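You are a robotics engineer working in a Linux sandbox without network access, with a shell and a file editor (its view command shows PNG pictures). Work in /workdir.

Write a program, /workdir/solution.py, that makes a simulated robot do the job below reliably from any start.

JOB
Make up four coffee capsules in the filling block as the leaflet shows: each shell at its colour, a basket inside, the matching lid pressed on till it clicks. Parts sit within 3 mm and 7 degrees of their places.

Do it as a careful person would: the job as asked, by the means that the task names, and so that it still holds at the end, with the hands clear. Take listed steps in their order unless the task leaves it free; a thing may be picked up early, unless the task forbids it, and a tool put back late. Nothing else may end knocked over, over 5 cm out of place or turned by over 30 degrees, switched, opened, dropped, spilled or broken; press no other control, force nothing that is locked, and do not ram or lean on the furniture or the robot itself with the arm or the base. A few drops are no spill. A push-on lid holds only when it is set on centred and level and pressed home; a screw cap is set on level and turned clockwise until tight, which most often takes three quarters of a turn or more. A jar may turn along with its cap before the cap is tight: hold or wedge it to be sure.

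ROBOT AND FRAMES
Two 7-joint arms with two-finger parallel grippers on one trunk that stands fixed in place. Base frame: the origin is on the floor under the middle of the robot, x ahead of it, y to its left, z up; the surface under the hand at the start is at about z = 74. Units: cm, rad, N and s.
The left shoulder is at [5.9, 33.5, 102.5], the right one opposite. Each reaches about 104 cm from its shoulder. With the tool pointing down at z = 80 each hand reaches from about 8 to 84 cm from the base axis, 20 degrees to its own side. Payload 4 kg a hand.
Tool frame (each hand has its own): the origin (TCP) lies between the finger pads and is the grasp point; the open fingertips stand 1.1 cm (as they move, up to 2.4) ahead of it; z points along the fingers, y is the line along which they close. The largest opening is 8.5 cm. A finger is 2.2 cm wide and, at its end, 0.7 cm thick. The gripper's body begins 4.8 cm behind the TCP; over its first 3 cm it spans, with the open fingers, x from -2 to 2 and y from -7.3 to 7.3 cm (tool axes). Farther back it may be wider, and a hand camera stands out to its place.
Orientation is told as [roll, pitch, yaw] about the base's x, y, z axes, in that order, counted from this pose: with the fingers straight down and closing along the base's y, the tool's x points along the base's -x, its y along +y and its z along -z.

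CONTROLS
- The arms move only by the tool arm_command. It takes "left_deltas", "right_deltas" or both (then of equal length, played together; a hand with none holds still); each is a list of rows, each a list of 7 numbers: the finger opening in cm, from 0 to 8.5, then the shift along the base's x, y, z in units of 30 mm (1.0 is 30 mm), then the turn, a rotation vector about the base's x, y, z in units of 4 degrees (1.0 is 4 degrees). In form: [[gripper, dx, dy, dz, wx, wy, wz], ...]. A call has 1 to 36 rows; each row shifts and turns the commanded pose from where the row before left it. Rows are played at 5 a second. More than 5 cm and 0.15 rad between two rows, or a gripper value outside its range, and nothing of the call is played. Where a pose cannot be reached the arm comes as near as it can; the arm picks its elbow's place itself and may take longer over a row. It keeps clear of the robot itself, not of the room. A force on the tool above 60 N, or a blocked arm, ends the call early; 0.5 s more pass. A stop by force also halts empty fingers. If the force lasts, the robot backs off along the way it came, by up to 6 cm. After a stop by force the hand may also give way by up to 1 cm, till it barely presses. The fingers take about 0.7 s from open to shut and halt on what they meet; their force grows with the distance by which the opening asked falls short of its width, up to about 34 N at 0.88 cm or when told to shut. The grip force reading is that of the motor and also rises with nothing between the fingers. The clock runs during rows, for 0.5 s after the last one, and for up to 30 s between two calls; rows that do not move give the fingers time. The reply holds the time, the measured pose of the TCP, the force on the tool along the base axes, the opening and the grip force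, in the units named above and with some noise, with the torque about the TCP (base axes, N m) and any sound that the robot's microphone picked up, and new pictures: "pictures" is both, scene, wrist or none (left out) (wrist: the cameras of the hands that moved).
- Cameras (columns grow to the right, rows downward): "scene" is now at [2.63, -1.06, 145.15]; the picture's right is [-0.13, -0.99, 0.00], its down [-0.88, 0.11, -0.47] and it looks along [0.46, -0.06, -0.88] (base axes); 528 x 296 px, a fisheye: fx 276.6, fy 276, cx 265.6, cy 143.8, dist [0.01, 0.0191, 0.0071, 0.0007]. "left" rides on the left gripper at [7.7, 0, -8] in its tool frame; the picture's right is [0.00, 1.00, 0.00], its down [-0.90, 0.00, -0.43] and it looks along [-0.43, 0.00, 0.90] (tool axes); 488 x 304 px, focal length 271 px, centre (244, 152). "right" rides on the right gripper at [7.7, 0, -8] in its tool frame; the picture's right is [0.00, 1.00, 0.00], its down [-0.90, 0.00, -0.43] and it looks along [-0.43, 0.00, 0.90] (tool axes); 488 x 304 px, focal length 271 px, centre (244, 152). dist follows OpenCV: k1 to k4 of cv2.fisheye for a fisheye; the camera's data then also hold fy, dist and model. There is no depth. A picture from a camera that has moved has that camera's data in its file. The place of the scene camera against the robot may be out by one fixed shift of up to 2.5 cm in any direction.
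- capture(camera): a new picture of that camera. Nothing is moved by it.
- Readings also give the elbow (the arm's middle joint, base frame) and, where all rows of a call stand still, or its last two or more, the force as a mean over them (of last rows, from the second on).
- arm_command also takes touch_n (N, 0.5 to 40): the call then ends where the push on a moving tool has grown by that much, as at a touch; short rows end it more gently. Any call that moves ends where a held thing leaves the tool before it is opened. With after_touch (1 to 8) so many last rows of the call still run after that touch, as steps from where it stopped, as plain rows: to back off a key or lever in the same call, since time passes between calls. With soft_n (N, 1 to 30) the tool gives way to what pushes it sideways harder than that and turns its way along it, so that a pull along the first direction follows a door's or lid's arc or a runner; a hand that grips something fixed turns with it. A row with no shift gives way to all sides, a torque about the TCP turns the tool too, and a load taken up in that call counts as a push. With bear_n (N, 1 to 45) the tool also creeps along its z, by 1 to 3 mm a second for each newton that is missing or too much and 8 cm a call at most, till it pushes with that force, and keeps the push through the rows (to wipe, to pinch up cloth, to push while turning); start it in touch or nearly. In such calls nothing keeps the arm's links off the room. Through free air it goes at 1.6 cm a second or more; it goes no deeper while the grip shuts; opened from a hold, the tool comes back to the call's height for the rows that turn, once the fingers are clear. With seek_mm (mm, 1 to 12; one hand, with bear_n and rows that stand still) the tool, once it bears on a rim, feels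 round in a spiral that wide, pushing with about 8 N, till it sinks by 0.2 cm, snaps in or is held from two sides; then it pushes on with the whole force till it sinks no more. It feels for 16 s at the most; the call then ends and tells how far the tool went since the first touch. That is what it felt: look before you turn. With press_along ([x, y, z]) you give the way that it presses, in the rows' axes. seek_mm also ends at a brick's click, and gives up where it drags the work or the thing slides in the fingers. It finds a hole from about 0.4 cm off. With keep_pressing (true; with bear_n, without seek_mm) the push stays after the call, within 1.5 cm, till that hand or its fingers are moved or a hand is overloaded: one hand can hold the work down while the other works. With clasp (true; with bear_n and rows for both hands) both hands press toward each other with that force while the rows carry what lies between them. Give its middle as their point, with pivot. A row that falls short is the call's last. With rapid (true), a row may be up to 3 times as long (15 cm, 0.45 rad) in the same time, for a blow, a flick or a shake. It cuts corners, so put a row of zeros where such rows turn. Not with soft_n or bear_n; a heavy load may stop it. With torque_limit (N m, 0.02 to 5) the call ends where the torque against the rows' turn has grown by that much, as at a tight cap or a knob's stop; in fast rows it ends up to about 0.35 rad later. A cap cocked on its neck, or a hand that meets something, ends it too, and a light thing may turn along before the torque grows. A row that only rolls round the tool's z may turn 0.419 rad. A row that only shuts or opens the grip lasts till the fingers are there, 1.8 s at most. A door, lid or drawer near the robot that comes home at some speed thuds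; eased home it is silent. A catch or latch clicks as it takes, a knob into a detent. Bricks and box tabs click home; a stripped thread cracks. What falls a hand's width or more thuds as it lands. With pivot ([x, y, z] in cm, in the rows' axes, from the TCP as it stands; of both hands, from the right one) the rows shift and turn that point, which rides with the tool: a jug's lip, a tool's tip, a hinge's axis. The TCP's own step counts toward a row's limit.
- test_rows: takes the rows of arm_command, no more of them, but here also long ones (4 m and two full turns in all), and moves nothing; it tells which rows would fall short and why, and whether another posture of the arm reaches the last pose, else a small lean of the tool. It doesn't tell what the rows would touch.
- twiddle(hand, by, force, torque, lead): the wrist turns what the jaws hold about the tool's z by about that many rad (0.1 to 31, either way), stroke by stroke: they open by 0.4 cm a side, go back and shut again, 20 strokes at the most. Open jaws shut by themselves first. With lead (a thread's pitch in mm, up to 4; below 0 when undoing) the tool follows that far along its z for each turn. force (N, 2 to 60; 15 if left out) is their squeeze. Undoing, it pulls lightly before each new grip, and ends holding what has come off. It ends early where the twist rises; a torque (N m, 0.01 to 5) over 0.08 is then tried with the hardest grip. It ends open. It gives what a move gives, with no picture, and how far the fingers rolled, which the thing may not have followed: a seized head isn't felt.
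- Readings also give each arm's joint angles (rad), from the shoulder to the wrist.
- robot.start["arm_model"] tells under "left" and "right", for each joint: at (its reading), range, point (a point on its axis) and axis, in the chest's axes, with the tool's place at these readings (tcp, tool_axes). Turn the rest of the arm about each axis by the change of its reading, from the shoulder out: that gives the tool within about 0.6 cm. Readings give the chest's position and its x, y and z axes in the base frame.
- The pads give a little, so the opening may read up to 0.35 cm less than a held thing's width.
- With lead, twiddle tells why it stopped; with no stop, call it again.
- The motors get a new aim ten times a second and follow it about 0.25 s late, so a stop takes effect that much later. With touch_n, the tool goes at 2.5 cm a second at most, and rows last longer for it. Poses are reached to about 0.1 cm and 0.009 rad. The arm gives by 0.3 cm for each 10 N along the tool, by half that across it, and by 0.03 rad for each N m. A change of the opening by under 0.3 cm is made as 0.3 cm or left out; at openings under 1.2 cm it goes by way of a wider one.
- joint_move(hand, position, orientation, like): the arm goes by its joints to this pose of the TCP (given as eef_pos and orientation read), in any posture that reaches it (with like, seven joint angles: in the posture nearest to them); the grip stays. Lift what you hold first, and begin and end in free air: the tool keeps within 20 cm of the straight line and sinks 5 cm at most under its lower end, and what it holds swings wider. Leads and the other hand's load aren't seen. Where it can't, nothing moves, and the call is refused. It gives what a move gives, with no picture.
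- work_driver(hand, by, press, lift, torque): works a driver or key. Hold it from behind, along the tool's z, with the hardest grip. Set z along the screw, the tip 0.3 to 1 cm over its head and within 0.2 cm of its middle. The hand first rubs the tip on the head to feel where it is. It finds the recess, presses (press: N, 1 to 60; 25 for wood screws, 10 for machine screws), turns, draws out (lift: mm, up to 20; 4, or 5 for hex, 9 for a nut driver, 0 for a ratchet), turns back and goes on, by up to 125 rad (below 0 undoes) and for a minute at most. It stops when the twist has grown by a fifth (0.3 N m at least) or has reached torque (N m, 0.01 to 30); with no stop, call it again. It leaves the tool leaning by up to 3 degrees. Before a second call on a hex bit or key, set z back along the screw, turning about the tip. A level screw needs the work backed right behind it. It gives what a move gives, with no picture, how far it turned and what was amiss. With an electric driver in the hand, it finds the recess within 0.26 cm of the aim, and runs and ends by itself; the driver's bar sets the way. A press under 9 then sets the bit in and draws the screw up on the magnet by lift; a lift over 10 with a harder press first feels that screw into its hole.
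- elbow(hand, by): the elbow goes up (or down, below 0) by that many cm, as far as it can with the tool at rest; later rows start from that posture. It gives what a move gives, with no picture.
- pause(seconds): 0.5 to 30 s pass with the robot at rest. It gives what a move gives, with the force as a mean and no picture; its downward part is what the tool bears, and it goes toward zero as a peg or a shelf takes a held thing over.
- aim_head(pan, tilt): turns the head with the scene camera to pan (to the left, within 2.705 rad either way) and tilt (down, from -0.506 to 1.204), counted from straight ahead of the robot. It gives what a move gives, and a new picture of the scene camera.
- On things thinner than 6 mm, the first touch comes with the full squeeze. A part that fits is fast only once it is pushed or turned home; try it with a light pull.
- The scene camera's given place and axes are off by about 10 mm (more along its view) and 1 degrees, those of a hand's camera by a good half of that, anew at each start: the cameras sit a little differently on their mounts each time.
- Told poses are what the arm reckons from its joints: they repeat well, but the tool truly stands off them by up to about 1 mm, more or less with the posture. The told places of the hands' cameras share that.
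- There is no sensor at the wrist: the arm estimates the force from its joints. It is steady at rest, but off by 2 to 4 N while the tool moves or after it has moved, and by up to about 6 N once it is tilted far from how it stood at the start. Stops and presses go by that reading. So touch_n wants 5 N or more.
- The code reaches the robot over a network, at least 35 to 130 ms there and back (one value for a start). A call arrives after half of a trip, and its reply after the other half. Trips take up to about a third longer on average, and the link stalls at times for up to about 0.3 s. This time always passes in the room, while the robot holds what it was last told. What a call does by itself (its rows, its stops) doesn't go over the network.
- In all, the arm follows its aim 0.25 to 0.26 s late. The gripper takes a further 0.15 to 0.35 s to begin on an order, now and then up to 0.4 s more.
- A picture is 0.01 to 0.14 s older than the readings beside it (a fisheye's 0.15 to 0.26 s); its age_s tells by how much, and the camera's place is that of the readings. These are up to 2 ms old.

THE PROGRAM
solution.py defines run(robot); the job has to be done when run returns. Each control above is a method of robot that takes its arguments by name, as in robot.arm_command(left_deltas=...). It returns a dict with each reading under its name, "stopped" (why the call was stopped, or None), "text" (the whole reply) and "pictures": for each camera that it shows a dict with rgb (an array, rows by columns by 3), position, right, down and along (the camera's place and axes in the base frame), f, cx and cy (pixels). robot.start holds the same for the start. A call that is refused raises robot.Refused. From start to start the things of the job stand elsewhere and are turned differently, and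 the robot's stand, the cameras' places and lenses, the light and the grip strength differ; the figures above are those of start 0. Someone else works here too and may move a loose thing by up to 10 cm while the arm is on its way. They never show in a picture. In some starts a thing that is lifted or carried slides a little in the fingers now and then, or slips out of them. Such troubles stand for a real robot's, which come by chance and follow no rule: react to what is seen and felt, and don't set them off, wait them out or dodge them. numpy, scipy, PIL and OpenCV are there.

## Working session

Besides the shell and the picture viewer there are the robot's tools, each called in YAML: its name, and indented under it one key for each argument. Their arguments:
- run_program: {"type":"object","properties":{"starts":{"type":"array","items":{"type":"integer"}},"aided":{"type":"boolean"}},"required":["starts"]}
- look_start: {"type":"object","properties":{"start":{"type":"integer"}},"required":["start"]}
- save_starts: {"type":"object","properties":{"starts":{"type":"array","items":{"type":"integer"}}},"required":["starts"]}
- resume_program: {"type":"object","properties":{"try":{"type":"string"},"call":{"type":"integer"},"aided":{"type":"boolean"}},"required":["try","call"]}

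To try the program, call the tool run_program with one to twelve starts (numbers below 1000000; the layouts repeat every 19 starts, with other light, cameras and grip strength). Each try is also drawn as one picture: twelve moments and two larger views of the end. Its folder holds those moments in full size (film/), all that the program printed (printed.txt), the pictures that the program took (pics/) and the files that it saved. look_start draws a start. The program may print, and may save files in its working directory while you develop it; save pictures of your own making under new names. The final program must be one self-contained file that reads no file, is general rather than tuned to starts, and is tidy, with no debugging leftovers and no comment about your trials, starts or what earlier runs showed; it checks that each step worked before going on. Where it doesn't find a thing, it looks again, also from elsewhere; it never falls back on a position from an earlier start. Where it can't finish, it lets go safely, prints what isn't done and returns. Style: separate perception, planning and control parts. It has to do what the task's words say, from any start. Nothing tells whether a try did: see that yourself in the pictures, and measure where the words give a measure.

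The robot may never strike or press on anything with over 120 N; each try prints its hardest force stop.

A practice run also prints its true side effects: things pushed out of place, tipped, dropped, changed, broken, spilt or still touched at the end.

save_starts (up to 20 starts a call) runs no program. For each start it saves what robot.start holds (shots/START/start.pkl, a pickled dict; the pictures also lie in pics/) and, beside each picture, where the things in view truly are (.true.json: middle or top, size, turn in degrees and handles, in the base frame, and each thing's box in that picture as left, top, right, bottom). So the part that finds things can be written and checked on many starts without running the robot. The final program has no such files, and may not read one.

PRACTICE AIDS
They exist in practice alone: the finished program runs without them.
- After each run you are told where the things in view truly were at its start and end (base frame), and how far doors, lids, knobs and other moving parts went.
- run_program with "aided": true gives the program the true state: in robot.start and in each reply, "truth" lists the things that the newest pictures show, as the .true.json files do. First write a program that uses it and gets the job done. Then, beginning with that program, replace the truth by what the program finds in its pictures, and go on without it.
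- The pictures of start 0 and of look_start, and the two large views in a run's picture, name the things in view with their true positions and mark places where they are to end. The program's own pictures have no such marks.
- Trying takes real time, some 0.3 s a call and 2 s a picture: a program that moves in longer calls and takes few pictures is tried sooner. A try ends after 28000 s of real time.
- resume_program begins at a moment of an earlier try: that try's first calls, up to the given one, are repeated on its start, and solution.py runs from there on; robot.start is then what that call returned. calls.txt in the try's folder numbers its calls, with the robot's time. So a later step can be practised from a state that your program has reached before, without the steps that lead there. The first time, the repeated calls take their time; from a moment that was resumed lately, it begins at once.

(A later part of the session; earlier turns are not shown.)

run_program:
  starts: [304,305,306,307,308,309,310,311,312,313]

```text
start 304: the program ran to its end; ended at 567 s after 361 calls; force stops 0; side effects: none; picture: runs/036_start304/film.png
truly, at the start (base frame, cm): filling block middle [53.6, 1.9, 75.7], turned -91.0 degrees; red capsule shell middle [67.4, 27.6, 75.8], turned -67.0 degrees; filled coffee basket middle [70.4, 11.2, 76.2], turned -30.0 degrees; yellow capsule shell middle [56.2, 26.1, 75.8], turned -11.0 degrees; filled coffee basket middle [63.5, 1.9, 76.2], turned 45.0 degrees; green capsule shell middle [56.1, 37.7, 75.8], turned -93.0 degrees; filled coffee basket middle [72.8, -2.4, 76.2], turned -63.0 degrees; blue capsule shell middle [37.5, 24.2, 75.8], turned 18.0 degrees; filled coffee basket middle [70.2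, -14.5, 76.2], turned -112.0 degrees; red capsule lid middle [53.6, -27.8, 75.0], turned 85.0 degrees; yellow capsule lid middle [64.7, -33.1, 75.0], turned 121.0 degrees; green capsule lid middle [37.8, -19.7, 75.0], turned -91.0 degrees; blue capsule lid middle [67.3, -22.3, 75.0], turned -48.0 degrees
truly, at the end (base frame, cm): filling block middle [53.6, 1.9, 75.7], turned -91.0 degrees; red capsule shell middle [54.2, 13.2, 77.4], turned -63.0 degrees; filled coffee basket middle [54.0, 5.7, 78.0], turned -41.0 degrees; yellow capsule shell middle [54.0, 5.7, 77.4], turned 1.0 degrees; filled coffee basket middle [54.2, 13.3, 78.0], turned 50.0 degrees; green capsule shell middle [53.7, -1.9, 77.4], turned -94.0 degrees; filled coffee basket middle [53.6, -1.9, 78.0], turned -52.0 degrees; blue capsule shell middle [53.7, -9.3, 77.4], turned 22.0 degrees; filled coffee basket middle [53.7, -9.4, 78.0], turned -101.0 degrees; red capsule lid middle [54.2, 13.2, 79.6], turned 126.0 degrees; yellow capsule lid middle [54.0, 5.7, 79.6], turned 154.0 degrees; green capsule lid middle [53.7, -1.9, 79.6], turned -81.0 degrees; blue capsule lid middle [53.7, -9.4, 79.8], turned -31.0 degrees
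shell of the blue capsule: it has moved
all four capsules are made up

start 305: the program ran to its end; ended at 543 s after 349 calls; force stops 0; side effects: none; picture: runs/036_start305/film.png
truly, at the start (base frame, cm): filling block middle [59.3, 9.9, 75.7], turned -94.0 degrees; red capsule shell middle [64.7, 36.4, 75.8], turned -80.0 degrees; filled coffee basket middle [74.9, 28.3, 76.2], turned -46.0 degrees; yellow capsule shell middle [46.1, 19.9, 75.8], turned 163.0 degrees; filled coffee basket middle [70.0, 13.9, 76.2], turned 32.0 degrees; filled coffee basket middle [76.0, 6.4, 76.2], turned -79.0 degrees; blue capsule shell middle [43.7, 33.2, 75.8], turned 80.0 degrees; filled coffee basket middle [69.4, 4.0, 76.2], turned -143.0 degrees; red capsule lid middle [48.2, -16.6, 75.0], turned 15.0 degrees; yellow capsule lid middle [47.8, -26.0, 75.0], turned 126.0 degrees; green capsule lid middle [40.4, -7.7, 75.0], turned 21.0 degrees; blue capsule lid middle [57.8, -12.2, 75.0], turned -171.0 degrees
truly, at the end (base frame, cm): filling block middle [59.3, 9.9, 75.7], turned -94.0 degrees; red capsule shell middle [60.3, 21.2, 77.4], turned -84.0 degrees; yellow capsule shell middle [59.8, 13.6, 77.4], turned -175.0 degrees; green capsule shell middle [59.2, 6.2, 77.4], turned -167.0 degrees; filled coffee basket middle [59.1, 6.2, 78.0], turned -85.0 degrees; filled coffee basket middle [59.7, 13.6, 78.0], turned -138.0 degrees; red capsule lid middle [60.3, 21.2, 79.6], turned 57.0 degrees; yellow capsule lid middle [59.8, 13.6, 79.6], turned 169.0 degrees; green capsule lid middle [59.2, 6.2, 79.6], turned 15.0 degrees; blue capsule lid middle [58.8, -1.3, 79.6], turned -163.0 degrees
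all four capsules are made up

start 306: the program ran to its end; ended at 703 s after 422 calls; force stops 0; side effects: none; picture: runs/036_start306/film.png
truly, at the start (base frame, cm): filling block middle [51.0, 15.7, 75.7], turned -87.0 degrees; red capsule shell middle [52.2, 36.2, 75.8], turned -2.0 degrees; filled coffee basket middle [62.2, 27.6, 76.2], turned -108.0 degrees; yellow capsule shell middle [36.1, 19.9, 75.8], turned 34.0 degrees; filled coffee basket middle [70.0, 21.8, 76.2], turned -161.0 degrees; green capsule shell middle [62.2, 35.0, 75.8], turned -84.0 degrees; filled coffee basket middle [62.8, 15.3, 76.2], turned -69.0 degrees; blue capsule shell middle [43.4, 43.2, 75.8], turned 16.0 degrees; filled coffee basket middle [63.4, -1.9, 76.2], turned -154.0 degrees; red capsule lid middle [35.0, -18.3, 75.0], turned 18.0 degrees; yellow capsule lid middle [63.7, -16.7, 75.0], turned -4.0 degrees; green capsule lid middle [41.6, -9.1, 75.0], turned -80.0 degrees; blue capsule lid middle [56.3, -10.4, 75.0], turned 87.0 degrees
truly, at the end (base frame, cm): filling block middle [51.0, 15.7, 75.7], turned -87.0 degrees; red capsule shell middle [50.8, 26.9, 77.4], turned -3.0 degrees; yellow capsule shell middle [51.1, 19.5, 77.4], turned 63.0 degrees; filled coffee basket middle [52.0, 4.5, 78.0], turned -135.0 degrees; green capsule shell middle [51.5, 11.9, 77.4], turned -77.0 degrees; blue capsule shell middle [51.9, 4.5, 77.4], turned 10.0 degrees; red capsule lid middle [50.8, 26.9, 79.8], turned 76.0 degrees; yellow capsule lid middle [51.1, 19.6, 79.8], turned 34.0 degrees; green capsule lid middle [51.5, 11.9, 79.6], turned -53.0 degrees; blue capsule lid middle [51.9, 4.5, 79.6], turned 102.0 degrees
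basket of the blue capsule: the basket is not between the fingers
all four capsules are made up

start 307: the program ran to its end; ended at 574 s after 357 calls; force stops 0; side effects: none; picture: runs/036_start307/film.png
truly, at the start (base frame, cm): filling block middle [56.8, 8.6, 75.7], turned -92.0 degrees; red capsule shell middle [59.5, 32.6, 75.8], turned 69.0 degrees; filled coffee basket middle [70.5, 26.2, 76.2], turned 39.0 degrees; yellow capsule shell middle [41.8, 19.6, 75.8], turned 152.0 degrees; filled coffee basket middle [67.8, 15.7, 76.2], turned 148.0 degrees; green capsule shell middle [71.1, 36.5, 75.8], turned -76.0 degrees; filled coffee basket middle [67.1, 8.6, 76.2], turned -68.0 degrees; blue capsule shell middle [59.7, 41.9, 75.8], turned -126.0 degrees; filled coffee basket middle [68.2, -2.1, 76.2], turned -111.0 degrees; red capsule lid middle [58.7, -22.1, 75.0], turned -90.0 degrees; yellow capsule lid middle [54.2, -32.4, 75.0], turned -114.0 degrees; green capsule lid middle [48.8, -14.6, 75.0], turned 54.0 degrees; blue capsule lid middle [69.1, -12.8, 75.0], turned -98.0 degrees
truly, at the end (base frame, cm): filling block middle [56.8, 8.6, 75.7], turned -92.0 degrees; filled coffee basket middle [56.7, -2.6, 78.0], turned 10.0 degrees; yellow capsule shell middle [57.2, 12.4, 77.4], turned 173.0 degrees; green capsule shell middle [57.0, 4.8, 77.4], turned -73.0 degrees; filled coffee basket middle [57.2, 12.5, 78.0], turned -69.0 degrees; blue capsule shell middle [56.8, -2.7, 77.4], turned -131.0 degrees; filled coffee basket middle [57.0, 4.8, 78.0], turned -101.0 degrees; red capsule lid middle [57.4, 19.9, 79.6], turned -79.0 degrees; yellow capsule lid middle [57.2, 12.4, 79.6], turned -68.0 degrees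; green capsule lid middle [57.0, 4.8, 79.6], turned 61.0 degrees; blue capsule lid middle [56.7, -2.7, 79.8], turned -85.0 degrees
all four capsules are made up

start 308: the program ran to its end; ended at 566 s after 368 calls; force stops 0; side effects: none; picture: runs/036_start308/film.png
truly, at the start (base frame, cm): filling block middle [56.5, -0.8, 75.7], turned -88.0 degrees; red capsule shell middle [64.6, 27.6, 75.8], turned 15.0 degrees; filled coffee basket middle [66.9, 8.4, 76.2], turned -75.0 degrees; yellow capsule shell middle [45.4, 19.2, 75.8], turned 138.0 degrees; filled coffee basket middle [66.0, 1.7, 76.2], turned -116.0 degrees; green capsule shell middle [57.5, 36.8, 75.8], turned -23.0 degrees; filled coffee basket middle [73.5, 0.2, 76.2], turned 165.0 degrees; blue capsule shell middle [51.5, 28.6, 75.8], turned 170.0 degrees; filled coffee basket middle [74.0, -7.3, 76.2], turned -86.0 degrees; red capsule lid middle [56.8, -26.2, 75.0], turned -49.0 degrees; yellow capsule lid middle [67.8, -41.9, 75.0], turned 37.0 degrees; green capsule lid middle [47.6, -26.8, 75.0], turned -21.0 degrees; blue capsule lid middle [68.6, -14.5, 75.0], turned -175.0 degrees
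truly, at the end (base frame, cm): filling block middle [56.5, -0.8, 75.7], turned -88.0 degrees; red capsule shell middle [56.4, 10.4, 77.4], turned 21.0 degrees; filled coffee basket middle [56.4, 10.4, 78.0], turned -76.0 degrees; yellow capsule shell middle [56.7, 3.0, 77.4], turned 145.0 degrees; filled coffee basket middle [56.6, 3.0, 78.0], turned -119.0 degrees; green capsule shell middle [56.8, -4.6, 77.4], turned -23.0 degrees; filled coffee basket middle [56.8, -4.6, 78.0], turned 169.0 degrees; blue capsule shell middle [57.1, -12.0, 77.4], turned 138.0 degrees; filled coffee basket middle [57.2, -11.9, 78.0], turned -85.0 degrees; red capsule lid middle [56.4, 10.4, 79.6], turned -28.0 degrees; yellow capsule lid middle [56.7, 3.0, 79.8], turned 80.0 degrees; green capsule lid middle [56.8, -4.6, 79.6], turned 0.0 degrees; blue capsule lid middle [57.1, -12.0, 79.8], turned -170.0 degrees
shell of the yellow capsule: it has moved
shell of the blue capsule: the shell is not between the fingers
all four capsules are made up

start 309: the program ran to its end; ended at 569 s after 374 calls; force stops 0; side effects: none; picture: runs/036_start309/film.png
truly, at the start (base frame, cm): filling block middle [50.7, 5.9, 75.7], turned -95.0 degrees; red capsule shell middle [54.9, 28.3, 75.8], turned -87.0 degrees; filled coffee basket middle [63.6, 18.3, 76.2], turned 174.0 degrees; yellow capsule shell middle [40.7, 28.8, 75.8], turned -3.0 degrees; filled coffee basket middle [67.7, 7.2, 76.2], turned 108.0 degrees; green capsule shell middle [68.6, 36.6, 75.8], turned 17.0 degrees; filled coffee basket middle [65.6, 0.2, 76.2], turned -73.0 degrees; blue capsule shell middle [50.4, 46.0, 75.8], turned -1.0 degrees; filled coffee basket middle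 [57.4, -16.0, 76.2], turned -100.0 degrees; red capsule lid middle [49.4, -31.6, 75.0], turned 171.0 degrees; yellow capsule lid middle [69.6, -19.6, 75.0], turned -126.0 degrees; green capsule lid middle [29.2, -13.4, 75.0], turned -151.0 degrees; blue capsule lid middle [47.8, -18.8, 75.0], turned 95.0 degrees
truly, at the end (base frame, cm): filling block middle [50.7, 5.9, 75.7], turned -95.0 degrees; red capsule shell middle [52.0, 17.0, 77.4], turned -81.0 degrees; filled coffee basket middle [52.0, 16.9, 78.0], turned 161.0 degrees; yellow capsule shell middle [51.4, 9.6, 77.4], turned 6.0 degrees; filled coffee basket middle [51.4, 9.6, 78.0], turned 103.0 degrees; green capsule shell middle [50.7, 2.1, 77.4], turned 13.0 degrees; filled coffee basket middle [50.8, 2.2, 78.0], turned -80.0 degrees; blue capsule shell middle [50.0, -5.3, 77.4], turned -18.0 degrees; filled coffee basket middle [50.0, -5.3, 78.0], turned -86.0 degrees; red capsule lid middle [52.0, 17.0, 79.6], turned -143.0 degrees; yellow capsule lid middle [51.4, 9.6, 79.6], turned -89.0 degrees; green capsule lid middle [50.7, 2.1, 79.6], turned -142.0 degrees; blue capsule lid middle [50.0, -5.3, 79.6], turned 107.0 degrees
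basket of the red capsule: it has moved
all four capsules are made up

start 310: the program ran to its end; ended at 566 s after 364 calls; force stops 0; side effects: none; picture: runs/036_start310/film.png
truly, at the start (base frame, cm): filling block middle [57.3, 13.0, 75.7], turned 94.0 degrees; red capsule shell middle [63.9, 36.7, 75.8], turned 20.0 degrees; filled coffee basket middle [71.7, 27.3, 76.2], turned -102.0 degrees; yellow capsule shell middle [51.3, 36.6, 75.8], turned 86.0 degrees; filled coffee basket middle [69.8, 20.2, 76.2], turned -54.0 degrees; green capsule shell middle [72.2, 48.3, 75.8], turned 111.0 degrees; filled coffee basket middle [67.9, 7.6, 76.2], turned -40.0 degrees; blue capsule shell middle [37.1, 40.5, 75.8], turned 139.0 degrees; filled coffee basket middle [73.0, -1.2, 76.2], turned -170.0 degrees; red capsule lid middle [53.4, -10.9, 75.0], turned 85.0 degrees; yellow capsule lid middle [47.7, -18.7, 75.0], turned -33.0 degrees; green capsule lid middle [45.9, 6.3, 75.0], turned -30.0 degrees; blue capsule lid middle [63.5, -13.0, 75.0], turned -36.0 degrees
truly, at the end (base frame, cm): filling block middle [57.3, 13.0, 75.7], turned 94.0 degrees; yellow capsule shell middle [57.3, 9.2, 77.4], turned 69.0 degrees; green capsule shell middle [56.8, 16.7, 77.4], turned 111.0 degrees; blue capsule shell middle [56.1, 24.2, 77.4], turned 134.0 degrees; red capsule lid middle [57.8, 1.8, 79.6], turned 94.0 degrees; yellow capsule lid middle [57.3, 9.2, 79.6], turned -12.0 degrees; green capsule lid middle [56.9, 16.7, 79.8], turned -13.0 degrees; blue capsule lid middle [56.1, 24.2, 79.6], turned 15.0 degrees
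shell of the yellow capsule: it has moved
all four capsules are made up

start 311: the program ran to its end; ended at 571 s after 354 calls; force stops 0; side effects: none; picture: runs/036_start311/film.png
truly, at the start (base frame, cm): filling block middle [54.8, -0.6, 75.7], turned -90.0 degrees; red capsule shell middle [58.9, 24.7, 75.8], turned -88.0 degrees; filled coffee basket middle [72.6, 15.0, 76.2], turned 171.0 degrees; yellow capsule shell middle [38.3, 10.3, 75.8], turned 56.0 degrees; filled coffee basket middle [65.6, -2.1, 76.2], turned -171.0 degrees; green capsule shell middle [60.1, 33.6, 75.8], turned -159.0 degrees; filled coffee basket middle [72.0, 0.0, 76.2], turned -16.0 degrees; blue capsule shell middle [46.5, 21.4, 75.8], turned 133.0 degrees; filled coffee basket middle [73.3, -9.9, 76.2], turned -67.0 degrees; red capsule lid middle [66.1, -22.8, 75.0], turned -29.0 degrees; yellow capsule lid middle [71.6, -36.7, 75.0], turned -15.0 degrees; green capsule lid middle [43.4, -28.7, 75.0], turned 53.0 degrees; blue capsule lid middle [44.4, -19.9, 75.0], turned -95.0 degrees
truly, at the end (base frame, cm): filling block middle [54.8, -0.6, 75.7], turned -90.0 degrees; filled coffee basket middle [55.0, -11.8, 78.0], turned 144.0 degrees; yellow capsule shell middle [55.1, 3.2, 77.4], turned 93.0 degrees; green capsule shell middle [55.0, -4.4, 77.4], turned -158.0 degrees; filled coffee basket middle [55.0, 3.1, 78.0], turned -19.0 degrees; blue capsule shell middle [55.0, -11.8, 77.4], turned 152.0 degrees; filled coffee basket middle [54.9, -4.3, 78.0], turned -56.0 degrees; red capsule lid middle [55.0, 10.7, 79.6], turned -3.0 degrees; yellow capsule lid middle [55.1, 3.2, 79.6], turned 24.0 degrees; green capsule lid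 middle [55.0, -4.4, 79.6], turned 70.0 degrees; blue capsule lid middle [55.0, -11.8, 79.6], turned -90.0 degrees
lid of the green capsule: it has moved
all four capsules are made up

start 312: the program ran to its end; ended at 565 s after 368 calls; force stops 0; side effects: none; picture: runs/036_start312/film.png
truly, at the start (base frame, cm): filling block middle [52.9, -0.6, 75.7], turned -89.0 degrees; red capsule shell middle [65.4, 14.6, 75.8], turned 44.0 degrees; filled coffee basket middle [68.4, 6.1, 76.2], turned -94.0 degrees; yellow capsule shell middle [37.2, 10.5, 75.8], turned 168.0 degrees; filled coffee basket middle [68.4, -2.3, 76.2], turned -44.0 degrees; green capsule shell middle [46.6, 20.7, 75.8], turned -110.0 degrees; filled coffee basket middle [61.9, 3.7, 76.2], turned -172.0 degrees; blue capsule shell middle [59.5, 31.5, 75.8], turned 169.0 degrees; filled coffee basket middle [65.5, -13.4, 76.2], turned -24.0 degrees; red capsule lid middle [39.1, -35.3, 75.0], turned -97.0 degrees; yellow capsule lid middle [58.2, -39.2, 75.0], turned 57.0 degrees; green capsule lid middle [40.9, -23.0, 75.0], turned 23.0 degrees; blue capsule lid middle [53.6, -25.6, 75.0], turned 176.0 degrees
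truly, at the end (base frame, cm): filling block middle [52.9, -0.6, 75.7], turned -89.0 degrees; red capsule shell middle [52.8, 10.6, 77.4], turned 71.0 degrees; filled coffee basket middle [53.1, 3.2, 78.0], turned -103.0 degrees; yellow capsule shell middle [53.1, 3.2, 77.4], turned -149.0 degrees; filled coffee basket middle [53.6, -11.7, 78.0], turned -17.0 degrees; green capsule shell middle [53.4, -4.3, 77.4], turned -86.0 degrees; filled coffee basket middle [52.8, 10.5, 78.0], turned -169.0 degrees; blue capsule shell middle [53.6, -11.8, 77.4], turned 175.0 degrees; filled coffee basket middle [53.4, -4.3, 78.0], turned -11.0 degrees; red capsule lid middle [52.8, 10.6, 79.6], turned -55.0 degrees; yellow capsule lid middle [53.1, 3.2, 79.6], turned 95.0 degrees; green capsule lid middle [53.4, -4.3, 79.6], turned 32.0 degrees; blue capsule lid middle [53.6, -11.8, 79.6], turned -169.0 degrees
basket of the blue capsule: the basket is not between the fingers
lid of the green capsule: it has moved
all four capsules are made up

start 313: the program ran to its end; ended at 635 s after 380 calls; force stops 0; side effects: none; picture: runs/036_start313/film.png
truly, at the start (base frame, cm): filling block middle [54.2, -5.4, 75.7], turned -87.0 degrees; red capsule shell middle [68.3, 15.8, 75.8], turned -28.0 degrees; filled coffee basket middle [76.3, 5.1, 76.2], turned 32.0 degrees; yellow capsule shell middle [39.4, 6.8, 75.8], turned -154.0 degrees; filled coffee basket middle [74.4, -2.4, 76.2], turned 17.0 degrees; green capsule shell middle [56.1, 32.8, 75.8], turned -69.0 degrees; filled coffee basket middle [64.7, -17.7, 76.2], turned 143.0 degrees; blue capsule shell middle [43.5, 25.7, 75.8], turned -110.0 degrees; filled coffee basket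 middle [74.7, -9.0, 76.2], turned -2.0 degrees; red capsule lid middle [51.5, -41.5, 75.0], turned 42.0 degrees; yellow capsule lid middle [73.0, -27.9, 75.0], turned 99.0 degrees; green capsule lid middle [60.5, -34.4, 75.0], turned 0.0 degrees; blue capsule lid middle [74.0, -17.4, 75.0], turned -41.0 degrees
truly, at the end (base frame, cm): filling block middle [54.2, -5.4, 75.7], turned -87.0 degrees; red capsule shell middle [53.9, 5.9, 77.4], turned -9.0 degrees; filled coffee basket middle [55.2, -16.5, 78.0], turned 39.0 degrees; yellow capsule shell middle [54.3, -1.6, 77.4], turned -106.0 degrees; filled coffee basket middle [53.9, 5.9, 78.0], turned 32.0 degrees; green capsule shell middle [54.6, -9.0, 77.4], turned -63.0 degrees; filled coffee basket middle [54.2, -1.6, 78.0], turned 161.0 degrees; blue capsule shell middle [55.2, -16.5, 77.4], turned -156.0 degrees; filled coffee basket middle [54.6, -9.0, 78.0], turned 9.0 degrees; red capsule lid middle [53.9, 6.0, 79.8], turned 90.0 degrees; yellow capsule lid middle [54.3, -1.6, 79.8], turned 127.0 degrees; green capsule lid middle [54.6, -9.0, 79.6], turned 28.0 degrees; blue capsule lid middle [55.2, -16.5, 79.6], turned -29.0 degrees
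basket of the blue capsule: the basket is not between the fingers
lid of the yellow capsule: the lid is not between the fingers
all four capsules are made up
```

View /workdir/runs/036_start310/film.png

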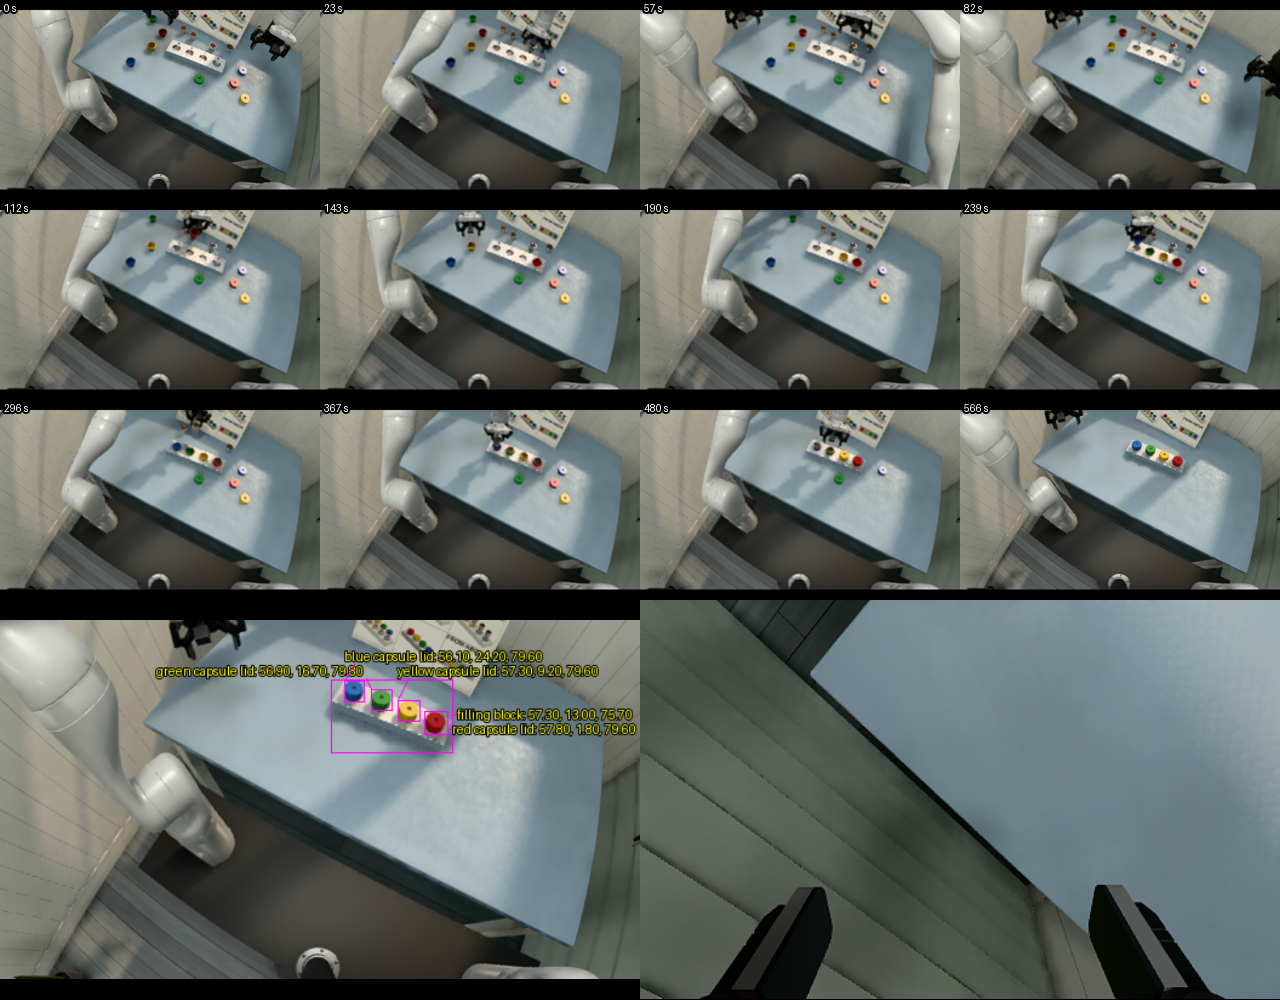

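View /workdir/runs/036_start306/film.png

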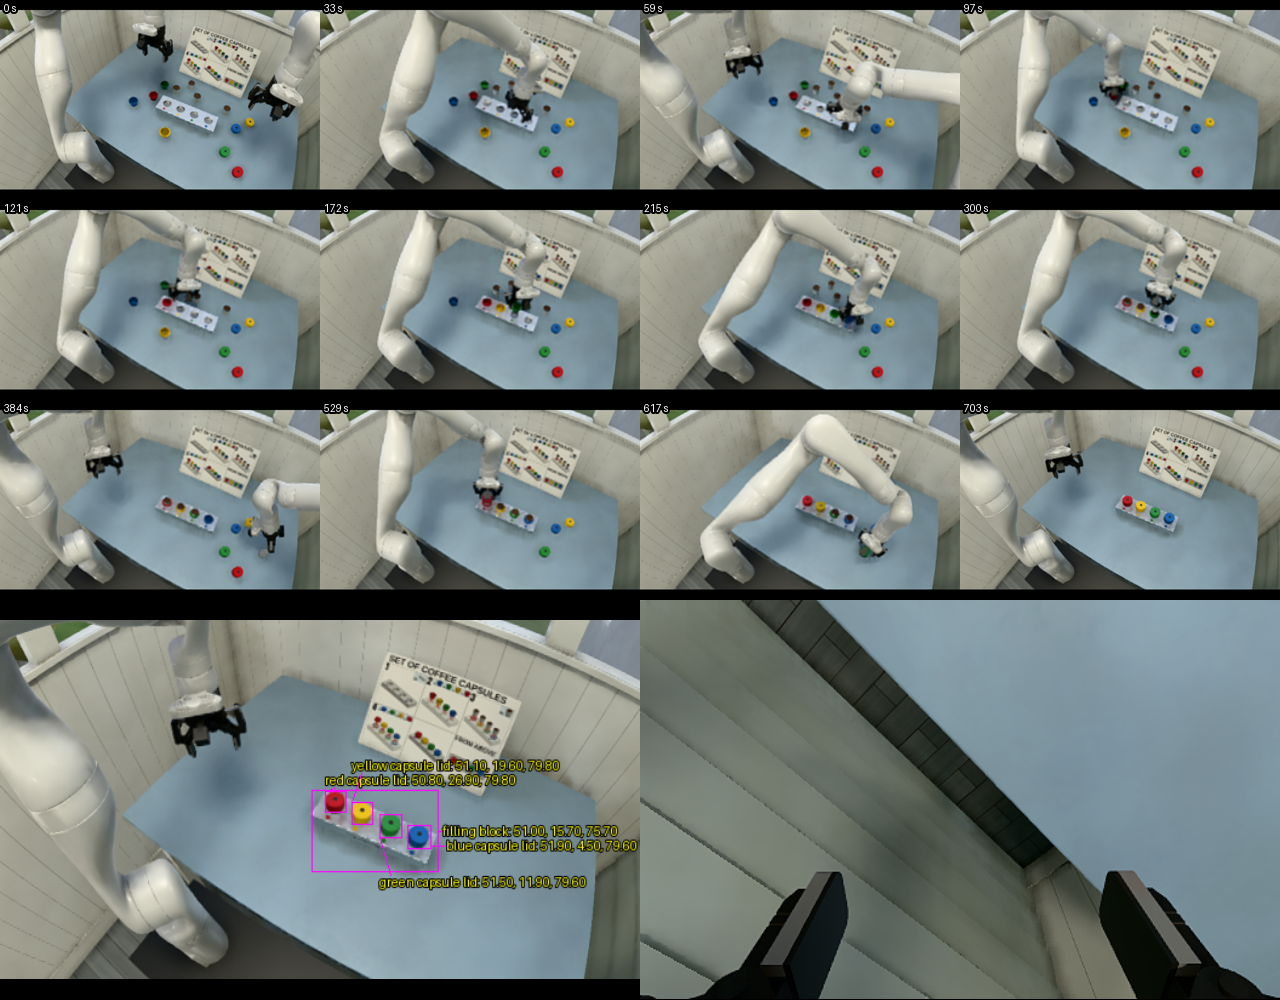

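```bash
cd /workdir; ls runs/036_start306 runs/036_start306/film; head -5 runs/036_start306/calls.txt | cut -c1-250; grep -c -i "snap\|click" runs/036_start30*/calls.txt runs/036_start31*/calls.txt
```

```text
runs/036_start306:
calls.txt
film
film.png
pics
printed.txt
solution.py

runs/036_start306/film:
00_0s.png
01_33s.png
02_59s.png
03_97s.png
04_121s.png
05_172s.png
06_215s.png
07_300s.png
08_384s.png
09_529s.png
10_617s.png
11_703s.png
1 1.3 s arm_command
2 2.5 s joint_move
3 3.3 s arm_command
4 6.1 s joint_move
5 8.2 s arm_command
runs/036_start304/calls.txt:0
runs/036_start305/calls.txt:0
runs/036_start306/calls.txt:0
runs/036_start307/calls.txt:0
runs/036_start308/calls.txt:0
runs/036_start309/calls.txt:0
runs/036_start310/calls.txt:0
runs/036_start311/calls.txt:0
runs/036_start312/calls.txt:0
runs/036_start313/calls.txt:0
```

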